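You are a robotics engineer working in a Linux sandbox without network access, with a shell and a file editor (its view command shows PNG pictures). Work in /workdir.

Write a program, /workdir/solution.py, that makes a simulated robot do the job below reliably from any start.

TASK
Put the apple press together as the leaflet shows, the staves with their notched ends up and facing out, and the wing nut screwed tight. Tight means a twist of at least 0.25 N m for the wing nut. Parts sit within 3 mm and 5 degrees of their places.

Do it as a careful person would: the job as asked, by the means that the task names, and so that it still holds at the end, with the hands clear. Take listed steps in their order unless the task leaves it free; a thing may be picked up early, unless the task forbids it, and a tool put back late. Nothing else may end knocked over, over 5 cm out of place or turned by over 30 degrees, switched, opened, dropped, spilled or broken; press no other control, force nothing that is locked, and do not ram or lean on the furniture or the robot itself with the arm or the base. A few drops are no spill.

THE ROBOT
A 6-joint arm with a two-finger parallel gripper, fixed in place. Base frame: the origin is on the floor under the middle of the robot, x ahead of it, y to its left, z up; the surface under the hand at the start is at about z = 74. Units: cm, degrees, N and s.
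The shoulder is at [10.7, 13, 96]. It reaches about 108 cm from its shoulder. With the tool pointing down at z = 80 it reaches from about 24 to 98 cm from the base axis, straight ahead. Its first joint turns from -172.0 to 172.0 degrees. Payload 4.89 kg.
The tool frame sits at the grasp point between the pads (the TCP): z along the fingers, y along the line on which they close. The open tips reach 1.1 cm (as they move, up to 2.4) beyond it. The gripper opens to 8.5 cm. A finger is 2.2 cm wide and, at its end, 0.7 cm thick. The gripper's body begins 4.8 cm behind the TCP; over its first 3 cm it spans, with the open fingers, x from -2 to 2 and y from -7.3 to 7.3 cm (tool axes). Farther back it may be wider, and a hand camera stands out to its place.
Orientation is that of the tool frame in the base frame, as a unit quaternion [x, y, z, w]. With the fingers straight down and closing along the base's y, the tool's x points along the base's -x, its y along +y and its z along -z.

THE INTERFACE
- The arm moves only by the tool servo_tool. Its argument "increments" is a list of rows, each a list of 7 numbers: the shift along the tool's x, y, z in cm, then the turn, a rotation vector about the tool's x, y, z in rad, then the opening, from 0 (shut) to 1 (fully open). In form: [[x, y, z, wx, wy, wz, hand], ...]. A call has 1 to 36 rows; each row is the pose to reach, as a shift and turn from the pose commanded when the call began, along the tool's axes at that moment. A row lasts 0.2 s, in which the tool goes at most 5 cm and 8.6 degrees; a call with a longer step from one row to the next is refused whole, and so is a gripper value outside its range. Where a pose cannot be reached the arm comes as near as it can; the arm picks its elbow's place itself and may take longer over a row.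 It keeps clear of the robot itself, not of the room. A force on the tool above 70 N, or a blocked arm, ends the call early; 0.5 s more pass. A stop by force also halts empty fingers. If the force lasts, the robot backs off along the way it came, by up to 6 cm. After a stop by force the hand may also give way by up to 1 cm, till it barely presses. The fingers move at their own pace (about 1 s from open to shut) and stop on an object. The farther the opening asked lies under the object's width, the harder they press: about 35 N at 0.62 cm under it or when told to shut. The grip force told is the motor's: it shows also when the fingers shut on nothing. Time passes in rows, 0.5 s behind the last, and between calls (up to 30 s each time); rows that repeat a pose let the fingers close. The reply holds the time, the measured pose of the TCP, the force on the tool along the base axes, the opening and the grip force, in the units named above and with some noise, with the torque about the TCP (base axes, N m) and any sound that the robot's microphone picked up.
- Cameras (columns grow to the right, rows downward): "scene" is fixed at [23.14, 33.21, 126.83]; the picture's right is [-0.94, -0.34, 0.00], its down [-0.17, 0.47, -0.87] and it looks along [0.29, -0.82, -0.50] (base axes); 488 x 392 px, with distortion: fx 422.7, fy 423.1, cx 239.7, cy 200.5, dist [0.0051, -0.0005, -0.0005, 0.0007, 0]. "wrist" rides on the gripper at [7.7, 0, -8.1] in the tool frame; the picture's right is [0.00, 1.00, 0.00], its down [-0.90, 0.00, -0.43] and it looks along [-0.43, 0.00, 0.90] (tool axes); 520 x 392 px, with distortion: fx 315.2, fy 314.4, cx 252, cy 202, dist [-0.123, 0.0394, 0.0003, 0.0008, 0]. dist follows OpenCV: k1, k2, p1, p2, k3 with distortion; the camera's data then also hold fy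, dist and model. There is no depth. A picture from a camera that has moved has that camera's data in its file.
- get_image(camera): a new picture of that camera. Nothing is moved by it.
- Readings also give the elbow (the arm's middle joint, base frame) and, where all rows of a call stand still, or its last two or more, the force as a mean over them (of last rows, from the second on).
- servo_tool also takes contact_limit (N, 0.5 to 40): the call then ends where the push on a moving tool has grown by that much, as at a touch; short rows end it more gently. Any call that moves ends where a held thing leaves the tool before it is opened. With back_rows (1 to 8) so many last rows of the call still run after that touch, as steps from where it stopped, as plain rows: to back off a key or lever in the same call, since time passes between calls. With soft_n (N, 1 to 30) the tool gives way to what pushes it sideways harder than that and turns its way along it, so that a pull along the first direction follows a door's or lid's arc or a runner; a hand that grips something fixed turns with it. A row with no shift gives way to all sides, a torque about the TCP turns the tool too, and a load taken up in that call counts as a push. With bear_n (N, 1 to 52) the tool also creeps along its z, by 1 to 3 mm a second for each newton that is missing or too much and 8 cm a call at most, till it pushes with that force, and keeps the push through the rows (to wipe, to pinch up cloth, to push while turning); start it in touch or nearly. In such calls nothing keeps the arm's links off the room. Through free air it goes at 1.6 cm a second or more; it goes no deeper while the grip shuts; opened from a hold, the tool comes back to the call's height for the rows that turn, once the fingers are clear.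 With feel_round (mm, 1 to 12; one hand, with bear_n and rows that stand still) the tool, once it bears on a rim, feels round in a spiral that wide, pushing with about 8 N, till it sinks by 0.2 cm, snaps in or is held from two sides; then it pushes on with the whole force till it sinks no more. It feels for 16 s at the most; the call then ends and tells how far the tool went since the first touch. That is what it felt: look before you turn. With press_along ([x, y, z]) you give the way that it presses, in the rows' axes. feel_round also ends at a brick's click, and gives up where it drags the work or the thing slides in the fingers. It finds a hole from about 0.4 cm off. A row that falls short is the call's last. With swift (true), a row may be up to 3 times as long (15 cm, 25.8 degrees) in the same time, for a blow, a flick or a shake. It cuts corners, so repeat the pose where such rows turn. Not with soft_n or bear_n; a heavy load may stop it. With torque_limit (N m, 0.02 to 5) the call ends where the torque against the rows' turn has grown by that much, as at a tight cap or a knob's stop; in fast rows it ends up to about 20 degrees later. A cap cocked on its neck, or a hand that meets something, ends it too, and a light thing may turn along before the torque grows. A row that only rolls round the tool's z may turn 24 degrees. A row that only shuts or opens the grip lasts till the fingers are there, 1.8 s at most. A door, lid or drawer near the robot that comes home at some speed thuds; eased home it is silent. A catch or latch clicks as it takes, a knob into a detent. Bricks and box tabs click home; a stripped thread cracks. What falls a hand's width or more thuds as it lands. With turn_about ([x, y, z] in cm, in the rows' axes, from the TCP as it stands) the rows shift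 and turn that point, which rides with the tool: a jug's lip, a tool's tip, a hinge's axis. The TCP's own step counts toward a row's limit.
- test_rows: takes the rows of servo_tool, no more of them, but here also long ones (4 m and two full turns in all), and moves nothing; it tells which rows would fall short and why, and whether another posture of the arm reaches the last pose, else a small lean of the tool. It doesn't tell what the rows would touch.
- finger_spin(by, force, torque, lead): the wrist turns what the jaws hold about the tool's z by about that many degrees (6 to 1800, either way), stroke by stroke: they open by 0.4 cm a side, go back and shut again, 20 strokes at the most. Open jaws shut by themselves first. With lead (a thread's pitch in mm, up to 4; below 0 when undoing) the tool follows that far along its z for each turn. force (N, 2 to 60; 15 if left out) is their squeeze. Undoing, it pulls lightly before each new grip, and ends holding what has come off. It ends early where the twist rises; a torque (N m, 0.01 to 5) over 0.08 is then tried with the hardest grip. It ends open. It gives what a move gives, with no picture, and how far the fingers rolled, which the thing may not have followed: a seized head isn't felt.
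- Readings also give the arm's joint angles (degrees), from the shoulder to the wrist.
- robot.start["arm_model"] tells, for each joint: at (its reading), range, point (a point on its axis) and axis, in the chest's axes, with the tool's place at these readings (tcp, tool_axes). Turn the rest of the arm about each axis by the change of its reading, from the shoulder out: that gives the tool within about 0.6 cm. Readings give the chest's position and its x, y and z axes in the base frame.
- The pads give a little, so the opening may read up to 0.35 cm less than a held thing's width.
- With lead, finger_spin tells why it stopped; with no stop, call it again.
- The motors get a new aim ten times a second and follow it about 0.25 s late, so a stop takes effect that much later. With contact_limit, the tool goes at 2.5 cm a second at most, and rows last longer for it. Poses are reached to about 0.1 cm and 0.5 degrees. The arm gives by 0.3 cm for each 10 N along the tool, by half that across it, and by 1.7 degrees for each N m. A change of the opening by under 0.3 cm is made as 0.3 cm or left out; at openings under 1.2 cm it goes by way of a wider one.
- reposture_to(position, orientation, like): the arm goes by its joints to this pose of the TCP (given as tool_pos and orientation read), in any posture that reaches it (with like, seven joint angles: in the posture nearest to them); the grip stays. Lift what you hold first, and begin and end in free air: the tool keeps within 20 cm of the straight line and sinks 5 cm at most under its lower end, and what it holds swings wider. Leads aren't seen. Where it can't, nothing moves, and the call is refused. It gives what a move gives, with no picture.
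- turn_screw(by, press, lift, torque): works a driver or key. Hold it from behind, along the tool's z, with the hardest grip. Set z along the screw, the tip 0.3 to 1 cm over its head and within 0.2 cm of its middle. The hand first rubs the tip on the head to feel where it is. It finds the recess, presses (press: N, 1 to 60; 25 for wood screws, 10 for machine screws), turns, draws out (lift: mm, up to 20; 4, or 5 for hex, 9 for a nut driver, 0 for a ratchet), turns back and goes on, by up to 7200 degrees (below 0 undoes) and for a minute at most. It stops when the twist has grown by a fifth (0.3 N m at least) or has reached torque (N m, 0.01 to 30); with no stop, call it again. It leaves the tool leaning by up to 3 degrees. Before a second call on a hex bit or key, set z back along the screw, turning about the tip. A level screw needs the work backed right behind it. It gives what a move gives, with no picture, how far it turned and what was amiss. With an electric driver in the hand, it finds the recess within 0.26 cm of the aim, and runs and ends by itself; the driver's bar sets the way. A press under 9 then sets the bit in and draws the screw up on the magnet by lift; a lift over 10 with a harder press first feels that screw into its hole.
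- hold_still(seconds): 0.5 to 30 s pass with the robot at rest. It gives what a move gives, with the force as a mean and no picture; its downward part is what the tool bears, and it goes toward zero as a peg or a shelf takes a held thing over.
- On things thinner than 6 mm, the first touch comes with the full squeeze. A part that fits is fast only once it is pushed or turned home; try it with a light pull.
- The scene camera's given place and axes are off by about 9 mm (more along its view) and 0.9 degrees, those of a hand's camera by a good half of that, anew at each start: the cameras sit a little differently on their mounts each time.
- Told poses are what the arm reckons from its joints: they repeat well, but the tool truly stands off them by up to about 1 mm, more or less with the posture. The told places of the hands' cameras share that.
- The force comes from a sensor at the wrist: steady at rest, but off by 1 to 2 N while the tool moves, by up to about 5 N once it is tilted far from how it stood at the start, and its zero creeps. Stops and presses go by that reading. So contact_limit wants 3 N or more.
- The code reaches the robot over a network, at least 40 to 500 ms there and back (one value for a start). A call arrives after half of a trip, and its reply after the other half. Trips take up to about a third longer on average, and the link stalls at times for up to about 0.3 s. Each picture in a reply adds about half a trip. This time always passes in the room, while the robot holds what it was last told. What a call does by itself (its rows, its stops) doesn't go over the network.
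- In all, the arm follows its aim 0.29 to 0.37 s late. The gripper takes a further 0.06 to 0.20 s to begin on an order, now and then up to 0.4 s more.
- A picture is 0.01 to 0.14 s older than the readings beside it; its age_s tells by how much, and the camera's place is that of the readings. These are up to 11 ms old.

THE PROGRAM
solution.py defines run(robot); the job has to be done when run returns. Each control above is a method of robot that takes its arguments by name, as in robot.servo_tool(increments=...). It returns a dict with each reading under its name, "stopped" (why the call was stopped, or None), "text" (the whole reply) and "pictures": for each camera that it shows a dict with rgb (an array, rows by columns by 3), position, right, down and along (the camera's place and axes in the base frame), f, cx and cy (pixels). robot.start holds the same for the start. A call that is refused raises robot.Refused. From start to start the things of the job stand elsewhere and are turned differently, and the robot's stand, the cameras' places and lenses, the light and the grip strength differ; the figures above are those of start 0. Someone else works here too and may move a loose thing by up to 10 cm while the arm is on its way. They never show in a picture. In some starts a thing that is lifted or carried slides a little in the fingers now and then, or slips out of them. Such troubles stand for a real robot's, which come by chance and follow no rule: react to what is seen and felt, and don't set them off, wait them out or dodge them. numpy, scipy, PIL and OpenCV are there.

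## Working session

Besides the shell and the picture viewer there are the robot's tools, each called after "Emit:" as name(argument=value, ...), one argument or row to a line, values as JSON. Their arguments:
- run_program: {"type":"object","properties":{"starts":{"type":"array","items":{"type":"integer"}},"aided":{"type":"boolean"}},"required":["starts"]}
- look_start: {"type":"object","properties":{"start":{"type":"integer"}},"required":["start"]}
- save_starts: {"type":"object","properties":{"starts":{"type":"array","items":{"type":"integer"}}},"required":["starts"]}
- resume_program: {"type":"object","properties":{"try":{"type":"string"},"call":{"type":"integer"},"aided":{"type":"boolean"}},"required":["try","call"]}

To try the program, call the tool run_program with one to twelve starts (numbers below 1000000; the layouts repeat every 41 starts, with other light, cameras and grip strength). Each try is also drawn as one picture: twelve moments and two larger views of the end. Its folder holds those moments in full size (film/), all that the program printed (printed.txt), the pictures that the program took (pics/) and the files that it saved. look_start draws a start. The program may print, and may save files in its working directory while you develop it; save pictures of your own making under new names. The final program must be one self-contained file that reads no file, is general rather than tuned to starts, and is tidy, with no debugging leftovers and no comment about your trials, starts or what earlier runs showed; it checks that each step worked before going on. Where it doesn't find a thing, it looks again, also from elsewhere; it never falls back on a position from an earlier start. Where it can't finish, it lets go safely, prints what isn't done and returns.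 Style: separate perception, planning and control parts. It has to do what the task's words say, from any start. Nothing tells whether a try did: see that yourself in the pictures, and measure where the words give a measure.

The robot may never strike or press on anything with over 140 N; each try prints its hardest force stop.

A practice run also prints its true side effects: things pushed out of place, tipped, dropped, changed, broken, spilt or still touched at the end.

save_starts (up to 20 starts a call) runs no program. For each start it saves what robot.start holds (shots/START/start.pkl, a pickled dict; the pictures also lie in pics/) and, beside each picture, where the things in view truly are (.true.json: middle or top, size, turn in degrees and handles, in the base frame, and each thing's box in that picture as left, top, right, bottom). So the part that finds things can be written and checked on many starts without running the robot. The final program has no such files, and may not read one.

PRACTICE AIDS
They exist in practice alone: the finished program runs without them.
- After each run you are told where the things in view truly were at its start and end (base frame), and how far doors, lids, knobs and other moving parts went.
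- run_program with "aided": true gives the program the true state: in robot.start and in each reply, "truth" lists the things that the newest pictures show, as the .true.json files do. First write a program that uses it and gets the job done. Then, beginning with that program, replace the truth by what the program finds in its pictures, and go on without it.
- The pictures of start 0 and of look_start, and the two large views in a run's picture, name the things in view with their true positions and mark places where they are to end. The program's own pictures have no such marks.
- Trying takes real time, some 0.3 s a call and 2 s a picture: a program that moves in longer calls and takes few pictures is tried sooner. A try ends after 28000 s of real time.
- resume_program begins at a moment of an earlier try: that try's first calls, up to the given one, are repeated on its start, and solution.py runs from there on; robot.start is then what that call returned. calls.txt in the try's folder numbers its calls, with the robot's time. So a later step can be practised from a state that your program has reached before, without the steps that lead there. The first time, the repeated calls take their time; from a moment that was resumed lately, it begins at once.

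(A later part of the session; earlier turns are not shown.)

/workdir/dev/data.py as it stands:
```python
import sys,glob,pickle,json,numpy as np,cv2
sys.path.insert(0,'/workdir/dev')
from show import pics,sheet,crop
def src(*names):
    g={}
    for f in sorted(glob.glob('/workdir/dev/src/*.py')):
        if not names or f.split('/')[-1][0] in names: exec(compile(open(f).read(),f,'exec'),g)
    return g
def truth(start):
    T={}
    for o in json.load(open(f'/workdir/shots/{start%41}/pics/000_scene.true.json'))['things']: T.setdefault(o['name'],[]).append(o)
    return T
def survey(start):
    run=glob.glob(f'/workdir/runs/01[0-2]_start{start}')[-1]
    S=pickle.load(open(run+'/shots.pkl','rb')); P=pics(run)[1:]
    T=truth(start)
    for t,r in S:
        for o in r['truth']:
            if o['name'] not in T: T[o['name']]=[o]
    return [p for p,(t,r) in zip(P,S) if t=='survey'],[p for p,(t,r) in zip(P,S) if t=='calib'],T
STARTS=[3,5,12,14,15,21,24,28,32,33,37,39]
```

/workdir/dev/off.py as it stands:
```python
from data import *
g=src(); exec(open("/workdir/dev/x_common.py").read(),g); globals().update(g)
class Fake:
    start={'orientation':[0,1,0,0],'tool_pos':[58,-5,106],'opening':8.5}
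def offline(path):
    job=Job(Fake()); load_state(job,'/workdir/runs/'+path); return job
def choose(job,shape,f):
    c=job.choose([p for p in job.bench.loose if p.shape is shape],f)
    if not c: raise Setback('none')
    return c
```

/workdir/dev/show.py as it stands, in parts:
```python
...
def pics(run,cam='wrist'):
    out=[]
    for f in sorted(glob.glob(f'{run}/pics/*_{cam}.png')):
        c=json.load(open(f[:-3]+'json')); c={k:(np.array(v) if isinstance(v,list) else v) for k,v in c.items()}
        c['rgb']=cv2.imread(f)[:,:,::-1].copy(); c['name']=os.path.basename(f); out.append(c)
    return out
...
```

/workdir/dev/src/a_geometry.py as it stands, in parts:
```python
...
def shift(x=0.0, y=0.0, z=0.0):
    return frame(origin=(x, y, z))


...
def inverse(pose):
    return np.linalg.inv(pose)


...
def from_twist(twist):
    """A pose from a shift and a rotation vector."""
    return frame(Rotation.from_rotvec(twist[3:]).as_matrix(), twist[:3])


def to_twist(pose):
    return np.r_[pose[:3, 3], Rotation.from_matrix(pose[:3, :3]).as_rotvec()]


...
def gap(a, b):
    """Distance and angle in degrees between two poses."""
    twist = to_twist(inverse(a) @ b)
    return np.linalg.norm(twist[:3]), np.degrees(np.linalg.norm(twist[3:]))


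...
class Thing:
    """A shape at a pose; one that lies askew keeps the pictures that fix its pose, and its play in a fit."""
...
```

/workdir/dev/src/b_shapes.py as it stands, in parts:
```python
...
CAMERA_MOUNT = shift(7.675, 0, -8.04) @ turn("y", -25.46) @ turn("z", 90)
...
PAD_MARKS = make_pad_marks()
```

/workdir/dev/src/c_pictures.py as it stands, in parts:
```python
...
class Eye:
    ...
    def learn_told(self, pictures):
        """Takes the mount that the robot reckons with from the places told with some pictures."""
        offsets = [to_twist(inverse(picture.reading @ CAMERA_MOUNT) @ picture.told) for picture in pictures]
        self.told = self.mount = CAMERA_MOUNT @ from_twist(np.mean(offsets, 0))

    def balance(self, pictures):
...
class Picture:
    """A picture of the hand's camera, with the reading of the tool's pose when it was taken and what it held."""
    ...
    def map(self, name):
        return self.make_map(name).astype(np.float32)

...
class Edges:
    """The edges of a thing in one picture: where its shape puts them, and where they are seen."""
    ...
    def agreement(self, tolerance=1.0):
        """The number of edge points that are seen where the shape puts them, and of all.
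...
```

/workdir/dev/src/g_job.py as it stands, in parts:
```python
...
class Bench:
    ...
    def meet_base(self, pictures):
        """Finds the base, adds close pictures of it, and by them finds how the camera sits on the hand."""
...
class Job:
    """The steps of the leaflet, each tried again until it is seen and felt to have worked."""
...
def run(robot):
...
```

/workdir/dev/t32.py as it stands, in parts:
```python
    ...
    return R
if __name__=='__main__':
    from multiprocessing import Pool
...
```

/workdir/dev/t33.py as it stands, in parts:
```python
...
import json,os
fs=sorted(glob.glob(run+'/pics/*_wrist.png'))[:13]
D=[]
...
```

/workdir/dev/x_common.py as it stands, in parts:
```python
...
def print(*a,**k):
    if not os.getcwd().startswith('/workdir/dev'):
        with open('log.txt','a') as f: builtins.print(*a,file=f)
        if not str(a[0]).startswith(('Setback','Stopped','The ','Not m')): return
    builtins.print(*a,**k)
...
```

```bash
cd /workdir/dev; cat > t35.py <<'E'
"""replay of the calibration with errors put into the told mount: t35.py N SCALE RUN..."""
import sys,json,os,io,contextlib
exec(open('off.py').read())
def load(run):
    D=[]
    for f in sorted(glob.glob('/workdir/runs/'+run+'/pics/*_wrist.png'))[1:13]:
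        d=json.load(open(f[:-4]+'.json')); d['rgb']=cv2.imread(f)[:,:,::-1].copy(); D.append(d)
    return D
def tw(m): t=to_twist(inverse(CAMERA_MOUNT)@m); return np.r_[t[:3],np.degrees(t[3:])]
def calib(D,off,extra):
    job=Job(Fake()); b=job.bench; eye=job.arm.eye
    P=[Picture(d,eye,None,8.5) for d in D]
    for p in P: p.reading=p.told@inverse(CAMERA_MOUNT@off); p.told=p.told@extra
    eye.learn_told(P[:9]); eye.balance(P[:9])
    it=itertools.cycle(P[9:]); b.travel=lambda *a:True; job.arm.picture=lambda:next(it); pics=P[:9]
    with contextlib.redirect_stdout(io.StringIO()) as f: ok=b.meet_base(pics)
    m=np.sum([Edges(p,Thing(PAD_MARKS,np.eye(4)),3,held=True).agreement() for p in pics[:3]],0)
    return ok,f.getvalue().replace('\n',' '),eye.mount,b.base.pose,m[0]/m[1]
def one(run):
    D=load(run); off=shift(z=1.0) if run.endswith('t80') else np.eye(4); rng=np.random.default_rng(int(run.split('start')[1]))
    ok,s,m0,b0,mk=calib(D,off,np.eye(4)); out=['%s %s %s marks %.2f %s %s'%(run,ok,s,mk,tw(m0),b0[:2,3])]
    for k in range(int(sys.argv[1])):
        e=float(sys.argv[2])*rng.normal(size=6)*[.35,.35,.7,*np.radians([.35]*3)]
        told=m0@from_twist(e)
        ok,s,m,b1,mk=calib(D,off,inverse(CAMERA_MOUNT@off)@told); d=gap(m0,m)
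        out.append('   err %s %s %s marks %.2f -> %.2f cm %.2f deg base %.2f %s'%(np.r_[e[:3],np.degrees(e[3:])],ok,s,mk,*d,gap(b0,b1)[0],'BAD' if d[0]>.1 else ''))
    print('\n'.join(out),flush=True)
if __name__=='__main__':
    from multiprocessing import Pool
    Pool(2).map(one,sys.argv[3:],1)
E
export OMP_NUM_THREADS=1; time python3 t35.py 5 2.2 047_start80 047_start57 047_start65 047_start67 047_start71 047_start72 047_start76 047_start84
```

```text
047_start57 True base 0.91  marks 0.96 [ 0.01  0.49  0.25  0.25 -0.21  0.12] [47.04 46.99]
   err [0.26 0.35 2.4  1.03 0.12 0.28] True base 0.91  marks 0.96 -> 0.00 cm 0.00 deg base 0.00 
   err [-0.91 -0.3   0.49  0.6  -0.62 -0.64] True base 0.91  marks 0.96 -> 0.00 cm 0.00 deg base 0.00 
   err [ 0.4   0.57 -1.68  0.25  1.04  0.01] True base 0.92  marks 0.96 -> 0.00 cm 0.00 deg base 0.00 
   err [ 0.69  0.8  -1.15 -0.34 -1.03 -0.88] True base 0.92  marks 0.96 -> 0.00 cm 0.00 deg base 0.00 
   err [-0.15  0.51  0.81 -0.37 -1.34 -0.02] True base 0.91  marks 0.96 -> 0.00 cm 0.00 deg base 0.00 
047_start80 True base 0.87  marks 0.99 [ 0.38  0.03 -1.29  0.37  0.14 -0.42] [ 24.09 -74.34]
   err [ 0.74 -0.32 -0.89 -0.92 -0.91  1.97] True base 0.88  marks 0.99 -> 0.00 cm 0.01 deg base 0.00 
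   err [ 0.1   0.09  1.33  0.22 -0.71 -0.76] True base 0.88  marks 0.99 -> 0.00 cm 0.00 deg base 0.00 
   err [ 0.33 -0.52  1.43 -0.39 -0.71 -0.2 ] True base 0.88  marks 0.99 -> 0.00 cm 0.00 deg base 0.00 
   err [-0.64 -0.04 -3.21 -0.39  1.03 -0.33] True base 0.89  marks 0.99 -> 0.00 cm 0.01 deg base 0.00 
   err [ 1.32  1.58 -0.71  0.69 -0.36 -0.1 ] True base 0.55  marks 0.05 -> 1.03 cm 0.67 deg base 1.09 BAD
047_start67 True base 0.95  marks 0.98 [ 0.02 -0.11 -0.94 -0.05 -0.15 -0.18] [ 66.39 -40.06]
   err [-0.44  0.01 -0.17 -0.29  1.11  0.65] True base 0.95  marks 0.98 -> 0.00 cm 0.00 deg base 0.00 
   err [ 0.4   0.5  -1.7   0.72 -0.49 -0.16] True base 0.95  marks 0.98 -> 0.00 cm 0.00 deg base 0.00 
   err [ 0.95 -1.   -2.46 -0.81  1.38 -0.02] True base 0.94  marks 0.98 -> 0.00 cm 0.00 deg base 0.00 
   err [ 0.59 -0.38 -2.72  0.25  0.69 -0.18] True base 0.95  marks 0.98 -> 0.00 cm 0.00 deg base 0.00 
   err [ 0.52 -0.63  1.01  0.62 -0.65 -0.4 ] True base 0.94  marks 0.98 -> 0.00 cm 0.00 deg base 0.00 
047_start65 True base 0.87  marks 0.97 [-0.47  0.1  -0.31 -0.37 -0.36  0.65] [46.56 47.22]
   err [-0.86  0.15  1.91 -1.21 -0.49 -0.58] True base 0.87  marks 0.97 -> 0.00 cm 0.00 deg base 0.00 
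   err [ 0.07  0.13 -1.94  0.21  0.53  1.42] True base 0.87  marks 0.97 -> 0.00 cm 0.01 deg base 0.00 
   err [-0.07  0.88 -0.39 -1.01  0.42 -1.06] True base 0.87  marks 0.97 -> 0.00 cm 0.00 deg base 0.00 
   err [ 0.44  0.37  1.56 -0.7   0.12 -0.19] True base 0.87  marks 0.97 -> 0.00 cm 0.00 deg base 0.00 
   err [ 0.76  1.33 -0.29 -1.12 -0.63 -0.08] True base 0.87  marks 0.97 -> 0.00 cm 0.00 deg base 0.00 
047_start72 True base 0.93  marks 0.97 [ 0.31  0.19  0.28 -0.23  0.21 -0.75] [ 43.65 -39.08]
   err [-0.77 -0.02  0.9  -1.3  -1.08 -0.74] True base 0.93  marks 0.97 -> 0.00 cm 0.00 deg base 0.00 
   err [ 0.77  0.86  0.49  0.35 -0.47 -0.9 ] True base 0.93  marks 0.97 -> 0.00 cm 0.01 deg base 0.00 
   err [ 0.37  0.58 -0.14 -1.52  0.2   0.09] True base 0.93  marks 0.97 -> 0.00 cm 0.00 deg base 0.00 
   err [-0.59  0.61  2.22  0.65  0.1  -0.45] True base 0.93  marks 0.97 -> 0.00 cm 0.00 deg base 0.00 
   err [ 0.41 -0.99  1.29  0.58  0.06  0.77] True base 0.93  marks 0.97 -> 0.00 cm 0.00 deg base 0.00 
047_start71 True base 0.94  marks 0.98 [-0.39  0.05  0.04  0.2   0.54  0.18] [67.24 -7.94]
   err [ 0.04  0.4  -0.17 -0.07  0.39  0.39] True base 0.94  marks 0.98 -> 0.00 cm 0.00 deg base 0.00 
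   err [ 0.27 -1.09 -0.88 -0.24  0.57  0.04] True base 0.93  marks 0.98 -> 0.00 cm 0.00 deg base 0.00 
   err [-0.3   0.29  0.5  -0.88  0.42 -0.33] True base 0.94  marks 0.98 -> 0.00 cm 0.00 deg base 0.00 
   err [ 0.16  0.36 -1.48  0.93 -0.78  0.66] True base 0.94  marks 0.98 -> 0.00 cm 0.00 deg base 0.00 
   err [ 0.49 -0.13  1.88 -0.48 -1.05  0.02] True base 0.93  marks 0.98 -> 0.00 cm 0.00 deg base 0.00 
047_start76 True base 0.91  marks 0.94 [-0.8   0.12  0.37 -0.1   0.08 -0.05] [65.89 19.38]
   err [-0.44  1.35  1.51  0.39  0.83 -1.2 ] True base 0.92  marks 0.94 -> 0.00 cm 0.00 deg base 0.00 
   err [ 0.48  1.1   2.14 -1.2  -0.69  0.35] False base 0.34  marks 0.11 -> 1.68 cm 0.90 deg base 2.23 BAD
   err [ 0.25 -0.58  1.91 -0.03 -0.11 -0.34] True base 0.91  marks 0.94 -> 0.00 cm 0.00 deg base 0.00 
   err [ 1.13 -0.92  2.35 -0.24 -0.25 -0.24] True base 0.91  marks 0.94 -> 0.00 cm 0.00 deg base 0.00 
   err [ 0.29 -0.16 -1.18  0.84  0.76 -0.3 ] True base 0.91  marks 0.94 -> 0.00 cm 0.00 deg base 0.00 
047_start84 True base 0.93  marks 0.87 [-0.31 -0.63  0.66  0.25  0.26 -0.23] [82.32 -2.44]
   err [-1.19 -0.28 -3.65  0.8  -0.93 -0.13] False base 0.27 base 0.11  marks 0.50 -> 3.94 cm 1.51 deg base 85.15 BAD
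   err [ 0.49  0.11 -1.32  0.88 -0.1  -0.4 ] True base 0.93  marks 0.87 -> 0.00 cm 0.01 deg base 0.00 
   err [-0.67 -1.09  1.57 -0.66 -0.06 -1.22] True base 0.92  marks 0.87 -> 0.01 cm 0.01 deg base 0.00 
   err [-0.24  1.37 -2.08  0.08 -0.61  0.78] True base 0.93  marks 0.87 -> 0.00 cm 0.00 deg base 0.00 
   err [ 1.41  1.22 -2.35  0.51 -1.48 -1.06] True base 0.55  marks 0.28 -> 0.86 cm 0.32 deg base 0.73 BAD
real	1m55.597s
user	3m47.161s
sys	0m0.366s
```

```bash
cd /workdir; ls; ls dev dev/src; wc -l dev/src/*
```

```text
dev
pics
runs
shots
solution.py
start0
v
dev:
build.py
data.py
geo.py
go.sh
judge.py
lib0.py
off.py
rep.py
rep2.py
sheet.py
show.py
src
src_v1
src_v2
src_v3
src_v4
survey_run.py
t10.py
t11.py
t12.py
t13.py
t14.py
t15.py
t16.py
t17.py
t18.py
t19.py
t2.py
t20.py
t21.py
t22.py
t23.py
t24.py
t25.py
t26.py
t27.py
t28.py
t29.py
t3.py
t30.py
t31.py
t32.py
t33.py
t34.py
t35.py
t36.py
t4.py
t5.py
t6.py
t7.py
t8.py
t9.py
t_base.py
t_dims.py
tab.py
vis.py
x1.py
x2.py
x3.py
x_common.py
x_end.py

dev/src:
a_geometry.py
b_shapes.py
c_pictures.py
d_find.py
e_plan.py
f_arm.py
g_job.py
   243 dev/src/a_geometry.py
   173 dev/src/b_shapes.py
   283 dev/src/c_pictures.py
   355 dev/src/d_find.py
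   569 dev/src/e_plan.py
   118 dev/src/f_arm.py
   551 dev/src/g_job.py
  2292 total
```

```bash
cd /workdir/dev; cat src/a_geometry.py src/b_shapes.py src/c_pictures.py
```

```text
"""Puts the apple press together as its leaflet shows.

The parts go on in the leaflet's order: strainer, eight staves, hoop, follower,
pressing block, collar, wing nut.  The file has five parts: geometry and the
shapes of things, perception, planning, control, and the job itself.
Lengths are in cm; poses are 4 x 4 matrices in the robot's base frame.
"""
import functools
import itertools
from collections import namedtuple

import cv2
import numpy as np
from scipy import ndimage
from scipy.spatial import ConvexHull
from scipy.spatial.transform import Rotation

# =============================================================================
# Geometry
# =============================================================================

TABLE = 74.0
UP = np.array([0.0, 0.0, 1.0])


def unit(v):
    v = np.asarray(v, float)
    return v / np.linalg.norm(v, axis=-1, keepdims=True)


def frame(rotation=np.eye(3), origin=(0, 0, 0)):
    pose = np.eye(4)
    pose[:3, :3], pose[:3, 3] = rotation, origin
    return pose


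def shift(x=0.0, y=0.0, z=0.0):
    return frame(origin=(x, y, z))


def turn(axis, degrees):
    return frame(Rotation.from_euler(axis, degrees, degrees=True).as_matrix())


def flat(x, y, heading=0.0, z=TABLE):
    """The pose of something that stands upright."""
    return shift(x, y, z) @ turn("z", heading)


def inverse(pose):
    return np.linalg.inv(pose)


def carry(pose, points):
    return np.asarray(points, float) @ pose[:3, :3].T + pose[:3, 3]


def from_twist(twist):
    """A pose from a shift and a rotation vector."""
    return frame(Rotation.from_rotvec(twist[3:]).as_matrix(), twist[:3])


def to_twist(pose):
    return np.r_[pose[:3, 3], Rotation.from_matrix(pose[:3, :3]).as_rotvec()]


def between(a, b, share):
    return a @ from_twist(to_twist(inverse(a) @ b) * share)


def gap(a, b):
    """Distance and angle in degrees between two poses."""
    twist = to_twist(inverse(a) @ b)
    return np.linalg.norm(twist[:3]), np.degrees(np.linalg.norm(twist[3:]))


def raised(pose, height):
    return shift(z=height) @ pose


def heading_of(pose):
    return np.degrees(np.arctan2(pose[1, 0], pose[0, 0]))


def lean_of(pose):
    return np.degrees(np.arccos(np.clip(pose[2, 2], -1, 1)))


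def wrap(degrees, period=360.0):
    return (degrees + period / 2) % period - period / 2


def circle(radius, z=0.0, count=48, centre=(0, 0)):
    a = np.arange(count) * 2 * np.pi / count
    return np.c_[centre[0] + radius * np.cos(a), centre[1] + radius * np.sin(a), np.full(count, z)]


def grid(*axes):
    return np.stack(np.meshgrid(*axes, indexing="ij"), -1)


def spread(starts, ends, spacing):
    """Points along line segments, and the index of the segment of each."""
    counts = np.maximum(1, np.round(np.linalg.norm(ends - starts, axis=1) / spacing)).astype(int)
    index = np.repeat(np.arange(len(starts)), counts)
    share = (np.arange(len(index)) - np.repeat(np.cumsum(counts) - counts, counts) + 0.5) / counts[index]
    return starts[index] + (ends - starts)[index] * share[:, None], index


class Solid:
    """A convex body, given by its corners."""

    def __init__(self, points):
        points = np.asarray(points, float)
        hull = ConvexHull(points)
        self.corners = points[hull.vertices]
        self.planes = np.unique(hull.equations.round(6), axis=0)
        face, side = np.nonzero(hull.neighbors > np.arange(len(hull.neighbors))[:, None])
        normals = np.stack([hull.equations[face, :3], hull.equations[hull.neighbors[face, side], :3]], 1)
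        real = (normals[:, 0] * normals[:, 1]).sum(1) < 0.9999
        self.normals = normals[real]
        self.starts = points[hull.simplices[face, (side + 1) % 3]][real]
        self.ends = points[hull.simplices[face, (side + 2) % 3]][real]

    def distance(self, points):
        """A lower bound of each point's distance; below zero inside."""
        return (points @ self.planes[:, :3].T + self.planes[:, 3]).max(-1)

    def crossed(self, eye, points, grow=0.0, beyond=False):
        """Whether the sight line to each point (or on past it) meets the body."""
        offset = self.planes[:, :3] @ eye + self.planes[:, 3] - grow
        slope = (points - eye) @ self.planes[:, :3].T
        where = -offset / np.where(np.abs(slope) < 1e-9, 1e-9, slope)
        enter = np.where(slope < 0, where, 0).max(1)
        leave = np.where(slope >= 0, where, np.inf if beyond else 1).min(1, initial=1e9)
        return enter < np.minimum(leave, 1e9 if beyond else 1)

    def skin(self, spacing):
        """Points all over the surface."""
        points = [self.corners, spread(self.starts, self.ends, 0.7 * spacing)[0]]
        low, high = self.corners.min(0), self.corners.max(0)
        inner = grid(*(np.linspace(a, b, int((b - a) / spacing) + 2) for a, b in zip(low, high))).reshape(-1, 3)
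        depth = inner @ self.planes[:, :3].T + self.planes[:, 3]
        near = (depth.max(1) < 1e-6) & (depth.max(1) > -0.7 * spacing)
        return np.concatenate(points + [(inner - depth.max(1)[:, None] * self.planes[depth.argmax(1), :3])[near]])

    def outline(self, eye):
        """The edges of the silhouette, with the outward direction at each."""
        facing = np.einsum("ijk,ik->ij", self.normals, eye - self.starts) > 0
        rim = facing[:, 0] != facing[:, 1]
        return self.starts[rim], self.ends[rim], self.normals[rim].sum(1)


def box(x, y, z):
    return Solid(list(itertools.product(x, y, z)))


class Drum(Solid):
    """An upright cylinder; its bore counts for distances only."""

    def __init__(self, radius, low, high, bore=-np.inf):
        count = 48 if radius > 3 else 24
        super().__init__(np.r_[circle(radius, low, count), circle(radius, high, count)])
        self.sizes = radius, low, high, bore

    def distance(self, points):
        radius, low, high, bore = self.sizes
        r, z = np.hypot(points[..., 0], points[..., 1]), points[..., 2]
        return np.maximum(np.maximum(r - radius, bore - r), np.maximum(low - z, z - high))


OUTLINE, SHADE, CREASE = range(3)


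def dark_patch(loop, dark_inside=True, face=1.0):
    """The edges of a level loop (anticlockwise) where a face meets something darker."""
    loop = np.asarray(loop, float)
    ends = np.roll(loop, -1, 0)
    inward = unit(np.cross(UP, ends - loop))
    return loop, ends, inward if dark_inside else -inward, np.tile(UP * face, (len(loop), 1)), np.full(len(loop), SHADE)


def crease(start, end, face):
    """An edge between two faces, either of which may be the darker."""
    return [start], [end], [np.cross(face, np.subtract(end, start))], [face], [CREASE]


class Shape:
    """A thing's form: convex solids of one colour, and dark patches and creases on their faces.

    Where given, only the solids of outlined show as edges, and those of bulk take up its room.
    """

    def __init__(self, name, colour, solids, patches=(), outlined=None, bulk=None):
        self.name, self.colour, self.solids = name, colour, solids
        self.outlined = solids if outlined is None else outlined
        self.bulk = bulk or solids
        self.patches = [np.concatenate(column) for column in zip(*patches)]
        self.corners = np.concatenate([solid.corners for solid in self.bulk])
        self.middle = (self.corners.min(0) + self.corners.max(0)) / 2
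        self.radius = np.linalg.norm(self.corners - self.middle, axis=1).max()

    def distance(self, points):
        return np.min([solid.distance(points) for solid in self.bulk], 0)

    def hides(self, eye, points, grow=0.0):
        hidden = np.zeros(len(points), bool)
        for solid in self.solids:
            hidden |= solid.crossed(eye, points, grow)
        return hidden

    def edges(self, eye, spacing):
        """Points on the edges seen from eye: place, whole edge, outward way, and kind."""
        found = []
        for solid in self.outlined:
            starts, ends, outward = solid.outline(eye)
            points, index = spread(starts, ends, spacing)
            free = np.ones(len(points), bool)
            for other in self.solids:
                if other is not solid:
                    free &= ~other.crossed(eye, points + 0.06 * unit(outward[index]), beyond=True)
            index = index[free]
            found.append((points[free], (ends - starts)[index], outward[index], np.full(len(index), OUTLINE)))
        if self.patches:
            starts, ends, dark, face, kind = self.patches
            points, index = spread(starts, ends, spacing)
            free = (unit(eye - points) * face[index]).sum(1) > 0.25
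            free &= ~self.hides(eye, points + 0.03 * face[index], -0.01)
            index = index[free]
            found.append((points[free], (ends - starts)[index], dark[index], kind[index]))
        return [np.concatenate(column) for column in zip(*found)]


class Thing:
    """A shape at a pose; one that lies askew keeps the pictures that fix its pose, and its play in a fit."""

    def __init__(self, shape, pose):
        self.shape, self.pose, self.askew, self.play = shape, pose, [], None

    @property
    def middle(self):
        return carry(self.pose, self.shape.middle)

# =============================================================================
# Shapes of the things and of the hand
# =============================================================================
# Each part's origin is the middle of its underside.  A stave's notch faces its +x.

RIM_RADIUS, RIM_TOP, PAN_RADIUS, PAN_BOTTOM = 9.48, 4.38, 9.15, 2.27
SPOUT_END, SPOUT_HALF, SPOUT_BOTTOM, SPOUT_TOP = 11.73, 1.08, 2.6, 4.1
RING_TOP, RING_INNER, RING_OUTER = 4.6, 5.0, 7.255
POCKET_INNER, POCKET_OUTER, POCKET_HALF, BULGE = 5.33, 6.8, 1.94, 0.27
FLOOR, SPINDLE_RADIUS, SPINDLE_TOP = 3.0, 0.6, 19.9
STAVE_HALF, STAVE_INNER, STAVE_OUTER, STAVE_NOTCH, STAVE_TIP = 1.88, 5.37, 6.77, 6.42, 6.09
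STAVE_SHOULDER, STAVE_BEVEL, STAVE_HEIGHT = 8.6, 10.5, 11.0
STAVE_MIDDLE = (STAVE_INNER + STAVE_OUTER) / 2
STAVE_HEAD = (STAVE_INNER + STAVE_NOTCH) / 2 - STAVE_MIDDLE
SIEVE_RADIUS, SIEVE_TOP, SIEVE_INNER, SIEVE_OUTER, SIEVE_HOLE = 4.6, 0.38, 2.19, 3.78, 0.263
HUB_RADIUS, HUB_TOP, BORE = 1.2, 2.3, 0.665
HOOP_INNER, HOOP_OUTER, HOOP_HEIGHT, LUG_END, LUG_HALF = 6.52, 6.81, 1.72, 9.55, 0.66
DISC_RADIUS, DISC_TOP, TUBE_RADIUS, TUBE_TOP = 4.93, 1.05, 1.47, 9.1
BLOCK_LONG, BLOCK_WIDE, BLOCK_TOP = 4.37, 2.08, 2.34
COLLAR_RADIUS, COLLAR_TOP = 1.83, 1.18
NUT_RADIUS, NUT_TOP, WING_HALF, NUT_SPAN = 1.18, 2.0, 0.33, 5.56
THREAD_START, PITCH = 19.4, 0.175
WING = [(1.1, 0.36), (2.19, 0.85), (2.78, 2.06), (2.65, 3.12), (2.31, 3.38), (1.73, 3.31), (1.1, 2.05)]
HOLDER_LONG, HOLDER_WIDE, HOLDER_PLATE = 10.6, 4.52, 0.5
RAIL_LONG, RAIL_INNER, RAIL_OUTER, RAIL_TOP = 10.54, 1.2, 4.22, 2.5
LEAFLET_HALF, LEAFLET_RIDGE, LEAFLET_TOP, LEAFLET_DEPTH = 21.07, 15.1, 27.3, 18.4


def arc_section(inner, outer, half, z):
    """A section with a flat inner side and a rounded outer side."""
    y = np.linspace(-half, half, 7)
    x = outer - BULGE * (y / half) ** 2
    return np.c_[np.r_[inner, x, inner], np.r_[-half, y, half], np.full(9, z)]


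def octagon(apothem, z):
    return carry(turn("z", 22.5), circle(apothem / np.cos(np.pi / 8), z, 8))


def make_base():
    """The spout points along +x, in line with the first pocket."""
    pan = Solid(np.r_[circle(PAN_RADIUS, PAN_BOTTOM, 72), circle(RIM_RADIUS, RIM_TOP, 72)])
    spout = box((PAN_RADIUS - 0.2, SPOUT_END), (-SPOUT_HALF, SPOUT_HALF), (SPOUT_BOTTOM, SPOUT_TOP))
    spindle = Drum(SPINDLE_RADIUS, FLOOR, SPINDLE_TOP)
    pocket = arc_section(POCKET_INNER, POCKET_OUTER, POCKET_HALF, RING_TOP)
    patches = [dark_patch(carry(turn("z", 45 * k), pocket)) for k in range(8)]
    patches.append(dark_patch(octagon(RING_OUTER, RING_TOP), dark_inside=False))
    bulk = [Drum(RIM_RADIUS, 0, RING_TOP, RING_INNER), Drum(RIM_RADIUS, 0, FLOOR), spout, spindle]
    shape = Shape("base", "red", [pan, spout, spindle], patches, outlined=[pan, spout], bulk=bulk)
    shape.hides = lambda eye, points, grow=0.0: spindle.crossed(eye, points, grow + 0.15)
    return shape


def make_stave():
    def section(outer, z, half=STAVE_HALF):
        return arc_section(STAVE_INNER, outer, half, z) - [STAVE_MIDDLE, 0, 0]

    body = Solid(np.r_[section(STAVE_OUTER, 0), section(STAVE_OUTER, STAVE_SHOULDER)])
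    head = Solid(np.r_[section(STAVE_NOTCH, STAVE_SHOULDER - 1), section(STAVE_NOTCH, STAVE_BEVEL),
                       section(STAVE_TIP, STAVE_HEIGHT)])
    creases = []
    for side, (outer, z) in itertools.product((1, -1), ((STAVE_OUTER, STAVE_SHOULDER), (STAVE_TIP, STAVE_HEIGHT))):
        creases.append(crease(*section(outer, z)[::side][:2], (0, -side, 0)))
    return Shape("stave", "oak", [body, head], creases)


def make_strainer():
    holes = np.r_[circle(SIEVE_INNER, SIEVE_TOP, 8), circle(SIEVE_OUTER, SIEVE_TOP, 16)]
    patches = [dark_patch(circle(SIEVE_HOLE, SIEVE_TOP, 6, hole)) for hole in holes]
    patches.append(dark_patch(circle(BORE, HUB_TOP, 24)))
    solids = [Drum(SIEVE_RADIUS, 0, SIEVE_TOP), Drum(HUB_RADIUS, 0, HUB_TOP)]
    return Shape("strainer", "steel", solids, patches, outlined=[])


def make_hoop():
    count = 40
    outer, inner = circle(HOOP_OUTER, 0, count), circle(HOOP_INNER, 0, count)
    solids = []
    for k in range(count):
        foot = np.array([outer[k - 1], outer[k], inner[k - 1], inner[k]])
        solids.append(Solid(np.r_[foot, foot + HOOP_HEIGHT * UP]))
    lugs = [box((side * (HOOP_INNER + 0.1), side * LUG_END), (-LUG_HALF, LUG_HALF), (0, HOOP_HEIGHT))
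            for side in (1, -1)]
    return Shape("hoop", "iron", solids + lugs, bulk=[Drum(HOOP_OUTER, 0, HOOP_HEIGHT, HOOP_INNER)] + lugs)


def make_follower():
    solids = [Drum(DISC_RADIUS, 0, DISC_TOP), Drum(TUBE_RADIUS, 0.5, TUBE_TOP)]
    return Shape("follower", "beech", solids, [dark_patch(circle(BORE, TUBE_TOP, 24))])


def make_block():
    solid = box((-BLOCK_LONG, BLOCK_LONG), (-BLOCK_WIDE, BLOCK_WIDE), (0, BLOCK_TOP))
    return Shape("block", "walnut", [solid])


def make_collar():
    return Shape("collar", "brass", [Drum(COLLAR_RADIUS, 0, COLLAR_TOP)])


def make_nut():
    wings = [Solid([(side * x, y, z) for x, z in WING for y in (-WING_HALF, WING_HALF)]) for side in (1, -1)]
    return Shape("wing nut", "red", [Drum(NUT_RADIUS - 0.02, 0, NUT_TOP)] + wings)


def make_holder():
    plate = box((-HOLDER_LONG, HOLDER_LONG), (-HOLDER_WIDE, HOLDER_WIDE), (0, HOLDER_PLATE))
    rails = [box((-RAIL_LONG, RAIL_LONG), (side * RAIL_INNER, side * RAIL_OUTER), (0, RAIL_TOP)) for side in (1, -1)]
    return Shape("stave holder", "pine", [plate] + rails)


def make_leaflet():
    """The origin is the middle of the lower edge; the sheet leans back toward +x."""
    section = [(0, 0), (LEAFLET_RIDGE, LEAFLET_TOP), (LEAFLET_DEPTH, 0)]
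    return Shape("leaflet", "paper", [Solid([(x, y, z) for x, z in section for y in (-LEAFLET_HALF, LEAFLET_HALF)])])


BASE, STAVE, STRAINER, HOOP = make_base(), make_stave(), make_strainer(), make_hoop()
FOLLOWER, BLOCK, COLLAR, NUT = make_follower(), make_block(), make_collar(), make_nut()
< truncated lines 363-417 >
...==========================================================================
# Perception: pictures, colours and the fitting of shapes to edges
# =============================================================================

# Hue is (G - B) / (R - B) and saturation (R - B) / R, with the table taken as grey.
# Each colour: the ranges of hue and of saturation that belong to it.
COLOURS = {
    "red": ((-0.15, 0.18), (0.30, 1.10)),
    "walnut": ((0.325, 0.44), (0.30, 0.64)),
    "oak": ((0.385, 0.535), (0.45, 0.90)),
    "beech": ((0.44, 0.60), (0.36, 0.68)),
    "pine": ((0.555, 0.70), (0.24, 0.52)),
    "brass": ((0.53, 1.10), (0.20, 1.10)),
    "floor": ((0.20, 0.335), (0.40, 0.80)),
}


def step(values, edge, width):
    return np.clip((values - edge) / width + 0.5, 0, 1)


def sample(image, pixels):
    """The image's values at pixel positions (any leading shape), interpolated."""
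    where = np.ascontiguousarray(pixels.reshape(-1, 2), np.float32)
    padded = np.zeros((-(-len(where) // 1024) * 1024 or 1024, 2), np.float32)
    padded[:len(where)] = where
    values = cv2.remap(image, padded.reshape(-1, 1024, 2), None, cv2.INTER_LINEAR, borderMode=cv2.BORDER_REPLICATE)
    return values.reshape(-1, *image.shape[2:])[:len(where)].reshape(*pixels.shape[:-1], *image.shape[2:])


def dark_spots(image):
    """Where the image has small round dark spots."""
    logarithm, found = np.log(image + 0.1), 0
    for size in (0.8, 2.0, 3.5):
        smooth = cv2.GaussianBlur(logarithm, (0, 0), size)
        xx, yy, xy = (cv2.Sobel(smooth, -1, a, b) / 4 for a, b in ((2, 0), (0, 2), (1, 1)))
        found = np.maximum(found, (size ** 2 + 1) * ((xx + yy) / 2 - 1.5 * np.hypot((xx - yy) / 2, xy)))
    return step(found, 0.04, 0.04)


class Eye:
    """What is known of the hand's camera: where it is told to sit, where it does, and what it takes for grey."""

    def __init__(self):
        self.told, self.mount, self.grey = CAMERA_MOUNT, CAMERA_MOUNT, None

    def learn_told(self, pictures):
        """Takes the mount that the robot reckons with from the places told with some pictures."""
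        offsets = [to_twist(inverse(picture.reading @ CAMERA_MOUNT) @ picture.told) for picture in pictures]
        self.told = self.mount = CAMERA_MOUNT @ from_twist(np.mean(offsets, 0))

    def balance(self, pictures):
        pixels = np.concatenate([picture.raw[:240:3, ::3].reshape(-1, 3) for picture in pictures]).astype(float) + 1
        pixels = pixels[(pixels.min(1) > 0.72 * pixels.max(1)) & (pixels.max(1) > 70) & (pixels.max(1) < 245)]
        tint = np.log(pixels / pixels[:, 1:2])
        middle = np.median(tint, 0)
        for reach in (0.06, 0.04, 0.03, 0.03):
            middle = np.median(tint[np.abs(tint - middle).max(1) < reach], 0)
        self.grey = np.exp(middle)


class Picture:
    """A picture of the hand's camera, with the reading of the tool's pose when it was taken and what it held."""

    def __init__(self, data, eye, reading, opening, load=None):
        self.eye, self.reading, self.opening, self.load = eye, reading, opening, load
        axes = np.array([data["right"], data["down"], data["along"]], float).T
        self.raw, self.told = np.asarray(data["rgb"]), frame(Rotation.from_matrix(axes).as_matrix(), data["position"])
        self.focal = np.array([data["f"], data.get("fy", data["f"])], float)
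        self.centre = np.array([data["cx"], data["cy"]], float)
        self.distortion = np.array(data.get("dist", np.zeros(5)), float)
        self.size = np.array(self.raw.shape[1::-1])

    @property
    def tool(self):
        """The tool's pose by the camera's told place, which is given more exactly than the reading."""
        return self.told @ inverse(self.eye.told)

    @property
    def camera(self):
        return self.tool @ self.eye.mount

    def lens(self, points):
        """Pixels of points given in the camera's axes; far off for those out of view."""
        depth = np.maximum(points[..., 2], 1e-3)
        x, y = np.clip(points[..., 0] / depth, -1.6, 1.6), np.clip(points[..., 1] / depth, -1.6, 1.6)
        k1, k2, p1, p2, k3 = self.distortion
        r = x * x + y * y
        bulge = 1 + r * (k1 + r * (k2 + r * k3))
        u = x * bulge + 2 * p1 * x * y + p2 * (r + 2 * x * x)
        v = y * bulge + p1 * (r + 2 * y * y) + 2 * p2 * x * y
        return np.stack([u, v], -1) * self.focal + self.centre

    def project(self, points):
        return self.lens(carry(inverse(self.camera), points))

    def within(self, pixels, margin=2):
        return ((pixels > margin) & (pixels < self.size - 1 - margin)).all(-1)

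    def shows(self, pixels):
        """Whether pixels lie in the picture, clear of the fingers and their load."""
        return self.within(pixels) & (sample(self.map("hand"), pixels) < 0.5)

    def paint(self, shape, pose, mask=None):
        """The mask of a shape whose pose is given in the base frame."""
        mask = np.zeros(self.size[::-1], np.float32) if mask is None else mask
        view = inverse(self.camera) @ pose
        for solid in shape.solids:
            points = carry(view, np.r_[solid.corners, spread(solid.starts, solid.ends, 1.5)[0]])
            points = points[points[:, 2] > 1]
            if len(points) > 2:
                hull = cv2.convexHull(np.round(self.lens(points) * 8).astype(np.int32))
                cv2.fillConvexPoly(mask, hull, 1.0, shift=3)
        return mask

    @functools.lru_cache(64)
    def map(self, name):
        return self.make_map(name).astype(np.float32)

    def make_map(self, name):
        """The picture in balanced colours ("rgb"), or for each pixel how well it fits the name, from 0 to 1."""
        if name in ("fingers", "hand"):
            mask = self.paint(make_hand(round(min(self.opening, WIDEST), 1)), self.tool)
            if name == "hand" and self.load:
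                self.paint(self.load.shape, self.tool @ self.load.pose, mask)
            return cv2.dilate(mask, np.ones((9, 9), np.uint8))
        if name == "rgb":
            rgb = self.raw / self.eye.grey
            level = rgb[:250:2, ::2].reshape(-1, 3)
            level = level[(np.ptp(level, axis=1) < 0.07 * level[:, 1]) & (level[:, 1] > 55), 1]
            return rgb / (np.median(level) if len(level) > 500 else 125.0)
        red, green, blue = cv2.split(cv2.GaussianBlur(self.map("rgb"), (0, 0), 0.7))
        saturation = (red - blue) / (red + 0.02)
        grey = 1 - step(np.abs(saturation), 0.2, 0.1)
        if name == "iron":
            ground = cv2.blur(cv2.morphologyEx(green, cv2.MORPH_CLOSE, np.ones((35, 35), np.uint8)), (15, 15))
            return grey * (1 - step(green / ground.clip(0.6, 1.1), 0.70, 0.2))
        if name == "steel":
            return grey * cv2.dilate(dark_spots(green), np.ones((5, 5), np.uint8))
        if name == "table":
            return (1 - step(np.abs(saturation), 0.06, 0.03)) * step(green, 0.55, 0.1)
        if name == "paper":
            return step(saturation, 0.055, 0.03) * (1 - step(saturation, 0.2, 0.04)) * step(green, 1.05, 0.15)
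        if name == "empty":
            return np.maximum(self.map("table"), cv2.erode(self.map("floor"), np.ones((3, 3), np.uint8)))
        (hue_low, hue_high), (low, high) = COLOURS[name]
        hue = (green - blue) / np.maximum(red - blue, 0.02)
        glare = step(self.raw[..., :2].min(2), 238.0, 12) * (name == "brass")
        return np.maximum(glare, step(hue, hue_low, 0.04) * (1 - step(hue, hue_high, 0.04))
                          * step(saturation, low, 0.08) * (1 - step(saturation, high, 0.08)) * step(red, 0.13, 0.06))


LONG_EDGE = 8  # the errors along one straight edge go together, so it is worth only so many points


class Edges:
    """The edges of a thing in one picture: where its shape puts them, and where they are seen."""

    def __init__(self, picture, thing, reach, others=(), held=False):
        self.picture, self.thing, self.held = picture, thing, held
        view = self.view()
        eye = inverse(view)[:3, 3]
        spacing = 3.0 * np.linalg.norm(eye - thing.shape.middle) / picture.focal[0]
        points, tangent, outward, kind = thing.shape.edges(eye, spacing)
        pixels = picture.lens(carry(view, points))
        along = picture.lens(carry(view, points + 0.01 * unit(tangent))) - pixels
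        keep = picture.within(pixels, 4) & (np.linalg.norm(along, axis=1) > 1e-3)
        along = along / np.maximum(np.linalg.norm(along, axis=1, keepdims=True), 1e-9)
        normal = along[:, ::-1] * [1, -1]
        out = picture.lens(carry(view, points + 0.01 * unit(outward))) - pixels
        normal *= np.where((normal * out).sum(1) < 0, -1, 1)[:, None]
        if not held:
            keep &= picture.shows(pixels)
        elif thing.shape is not PAD_MARKS:
            keep &= (sample(picture.map("fingers"), pixels) < 0.5) | (kind == CREASE)
        world = picture.camera @ view
        for other in others:
            if other is not thing and keep.any():
                relative = inverse(other.pose) @ world
                keep[keep] = ~other.shape.hides(carry(relative, eye), carry(relative, points[keep]), 0.05)
        self.points, self.normal, self.kind = points[keep], normal[keep], kind[keep, None]
        self.worth = np.minimum(1, LONG_EDGE * spacing / np.linalg.norm(tangent[keep], axis=1))
        self.seen, self.weight = self.search(pixels[keep], along[keep], reach)

    def view(self):
        """The thing's pose in the camera's axes; a held thing's pose is in the tool's frame."""
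        camera = self.picture.eye.mount if self.held else self.picture.camera
        return inverse(camera) @ self.thing.pose

    def search(self, pixels, along, reach):
        """Looks across each expected edge for a change of colour of the right kind."""
        if not len(pixels):
            return pixels, np.zeros(0)
        offsets = np.arange(-reach - 2, reach + 2.01, 0.5)
        lines = pixels[:, None] + offsets[:, None] * self.normal[:, None]
        picture, colour = self.picture, self.thing.shape.colour
        rgb = sum(sample(picture.map("rgb"), lines + side * along[:, None]) for side in (-0.7, 0.7)) / 2
        slope = (rgb[:, 2:] - rgb[:, :-2])[:, 3:-3]
        strength = np.linalg.norm(slope, axis=2)
        score = np.where(self.kind == CREASE, strength, np.maximum(-slope @ [0.7, 0.5, 0.3], 0))
        if (self.kind == OUTLINE).any():
            belongs = sample(picture.map(colour), lines)
            leaves = np.clip(belongs[:, :-8] - belongs[:, 8:], 0, 1)
            outline = strength * leaves
            if colour == "iron":
                outline = np.maximum(outline, slope.mean(2))
            if colour == "brass" and self.held:
                outline = strength
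            score = np.where(self.kind == OUTLINE, outline, score)
        strength = np.where(self.kind == SHADE, score, strength)
        peak = np.zeros(score.shape, bool)
        peak[:, 1:-1] = (strength[:, 1:-1] >= strength[:, :-2]) & (strength[:, 1:-1] > strength[:, 2:])
        offsets = offsets[4:-4]
        rank = np.sqrt(score) * peak * np.exp(-0.5 * (offsets / (0.8 * reach)) ** 2)
        best = np.clip(rank.argmax(1), 1, len(offsets) - 2)
        rows = np.arange(len(best))
        before, at, after = (strength[rows, best + k] for k in (-1, 0, 1))
        finer = np.clip(0.5 * (before - after) / np.minimum(before - 2 * at + after, -1e-6), -0.5, 0.5)
        weight = step(score[rows, best] * peak[rows, best], 0.06, 0.06)
        return pixels + (offsets[best] + 0.5 * finer)[:, None] * self.normal, weight

    def misfit(self):
        return ((self.picture.lens(carry(self.view(), self.points)) - self.seen) * self.normal).sum(1)

    def slopes(self):
        """How the misfit changes with a twist of the thing and with one of the camera."""
        view = self.view()
        inside = carry(view, self.points)
        at = self.picture.lens(inside)
        slope = np.stack([((self.picture.lens(inside + 1e-3 * axis) - at) * self.normal).sum(1) / 1e-3
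                          for axis in np.eye(3)], 1)
        local = slope @ view[:3, :3]
        return np.c_[local, np.cross(self.points, local)], -np.c_[slope, np.cross(inside, slope)]

    def agreement(self, tolerance=1.0):
        """The number of edge points that are seen where the shape puts them, and of all.

        Of a held thing the long edges count for less, for they look the same when it slides.
        """
        worth = self.worth if self.held else np.ones(len(self.points))
        return ((np.abs(self.misfit()) < tolerance) * self.weight) @ worth, worth.sum()


# How far a pose may be off in a fit: along three axes, and about them in radians.
STANDING = np.array([3.0, 3.0, 0.003, 0.0005, 0.0005, 0.5])
UNMOVED = np.array([0.15, 0.15, 0.003, 0.0005, 0.0005, 0.02])
ANY_WAY = np.array([2.0, 2.0, 2.0, 0.3, 0.3, 0.3])
MOUNT_PLAY = np.array([0.5, 0.5, 0.5, 0.012, 0.012, 0.012])
EDGE_NOISE = 1.0


def fit(thing, pictures, play=STANDING, reaches=(8, 4, 2.5, 2), others=(), held=False, pivot=None, calibrate=False):
    """Moves the thing until its edges lie on those in the pictures.

    play is how far it may be off along and about the axes that its pose is given in (turning
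    about pivot); with calibrate the camera's mount is found as well.  Returns the share of its
    edges that is then seen in place.
    """
    eye, prior = pictures[0].eye, thing.pose.copy()
    axes = np.kron(np.eye(4), prior[:3, :3])
    axes[6:, 6:] = np.eye(6)
    axes[:3, 3:6] = prior[:3, :3] @ np.cross(thing.shape.middle if pivot is None else pivot, np.eye(3))
    firmness = axes.T @ np.diag(1 / np.r_[play, MOUNT_PLAY if calibrate else np.full(6, 1e-6)] ** 2) @ axes
    for reach in reaches:
        found = [Edges(picture, thing, reach, others, held) for picture in pictures]
        found = [edges for edges in found if len(edges.points)]
        marks = [Edges(picture, Thing(PAD_MARKS, np.eye(4)), reach, held=True) for picture in pictures[:3 * calibrate]]
        for scale in (0.5 * reach, 0.35 * reach, 0.25 * reach):
            off = np.r_[to_twist(inverse(prior) @ thing.pose), to_twist(inverse(eye.told) @ eye.mount) * calibrate]
            normal, right = firmness, firmness @ off
            for edges in found + marks:
                misfit, slopes = edges.misfit(), np.hstack(edges.slopes())
                slopes[:, :6] *= edges.thing is thing
                weight = edges.weight * edges.worth / (1 + (misfit / scale) ** 2) ** 2 / EDGE_NOISE ** 2
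                normal = normal + slopes.T @ (slopes * weight[:, None])
                right = right + slopes.T @ (misfit * weight)
            change = -np.linalg.solve(normal, right)
            thing.pose = thing.pose @ from_twist(change[:6])
            if calibrate:
                eye.mount = eye.mount @ from_twist(change[6:])
    good, total = np.sum([edges.agreement() for edges in found] + [(0, 0)], axis=0)
    return good / max(total, 25)
```

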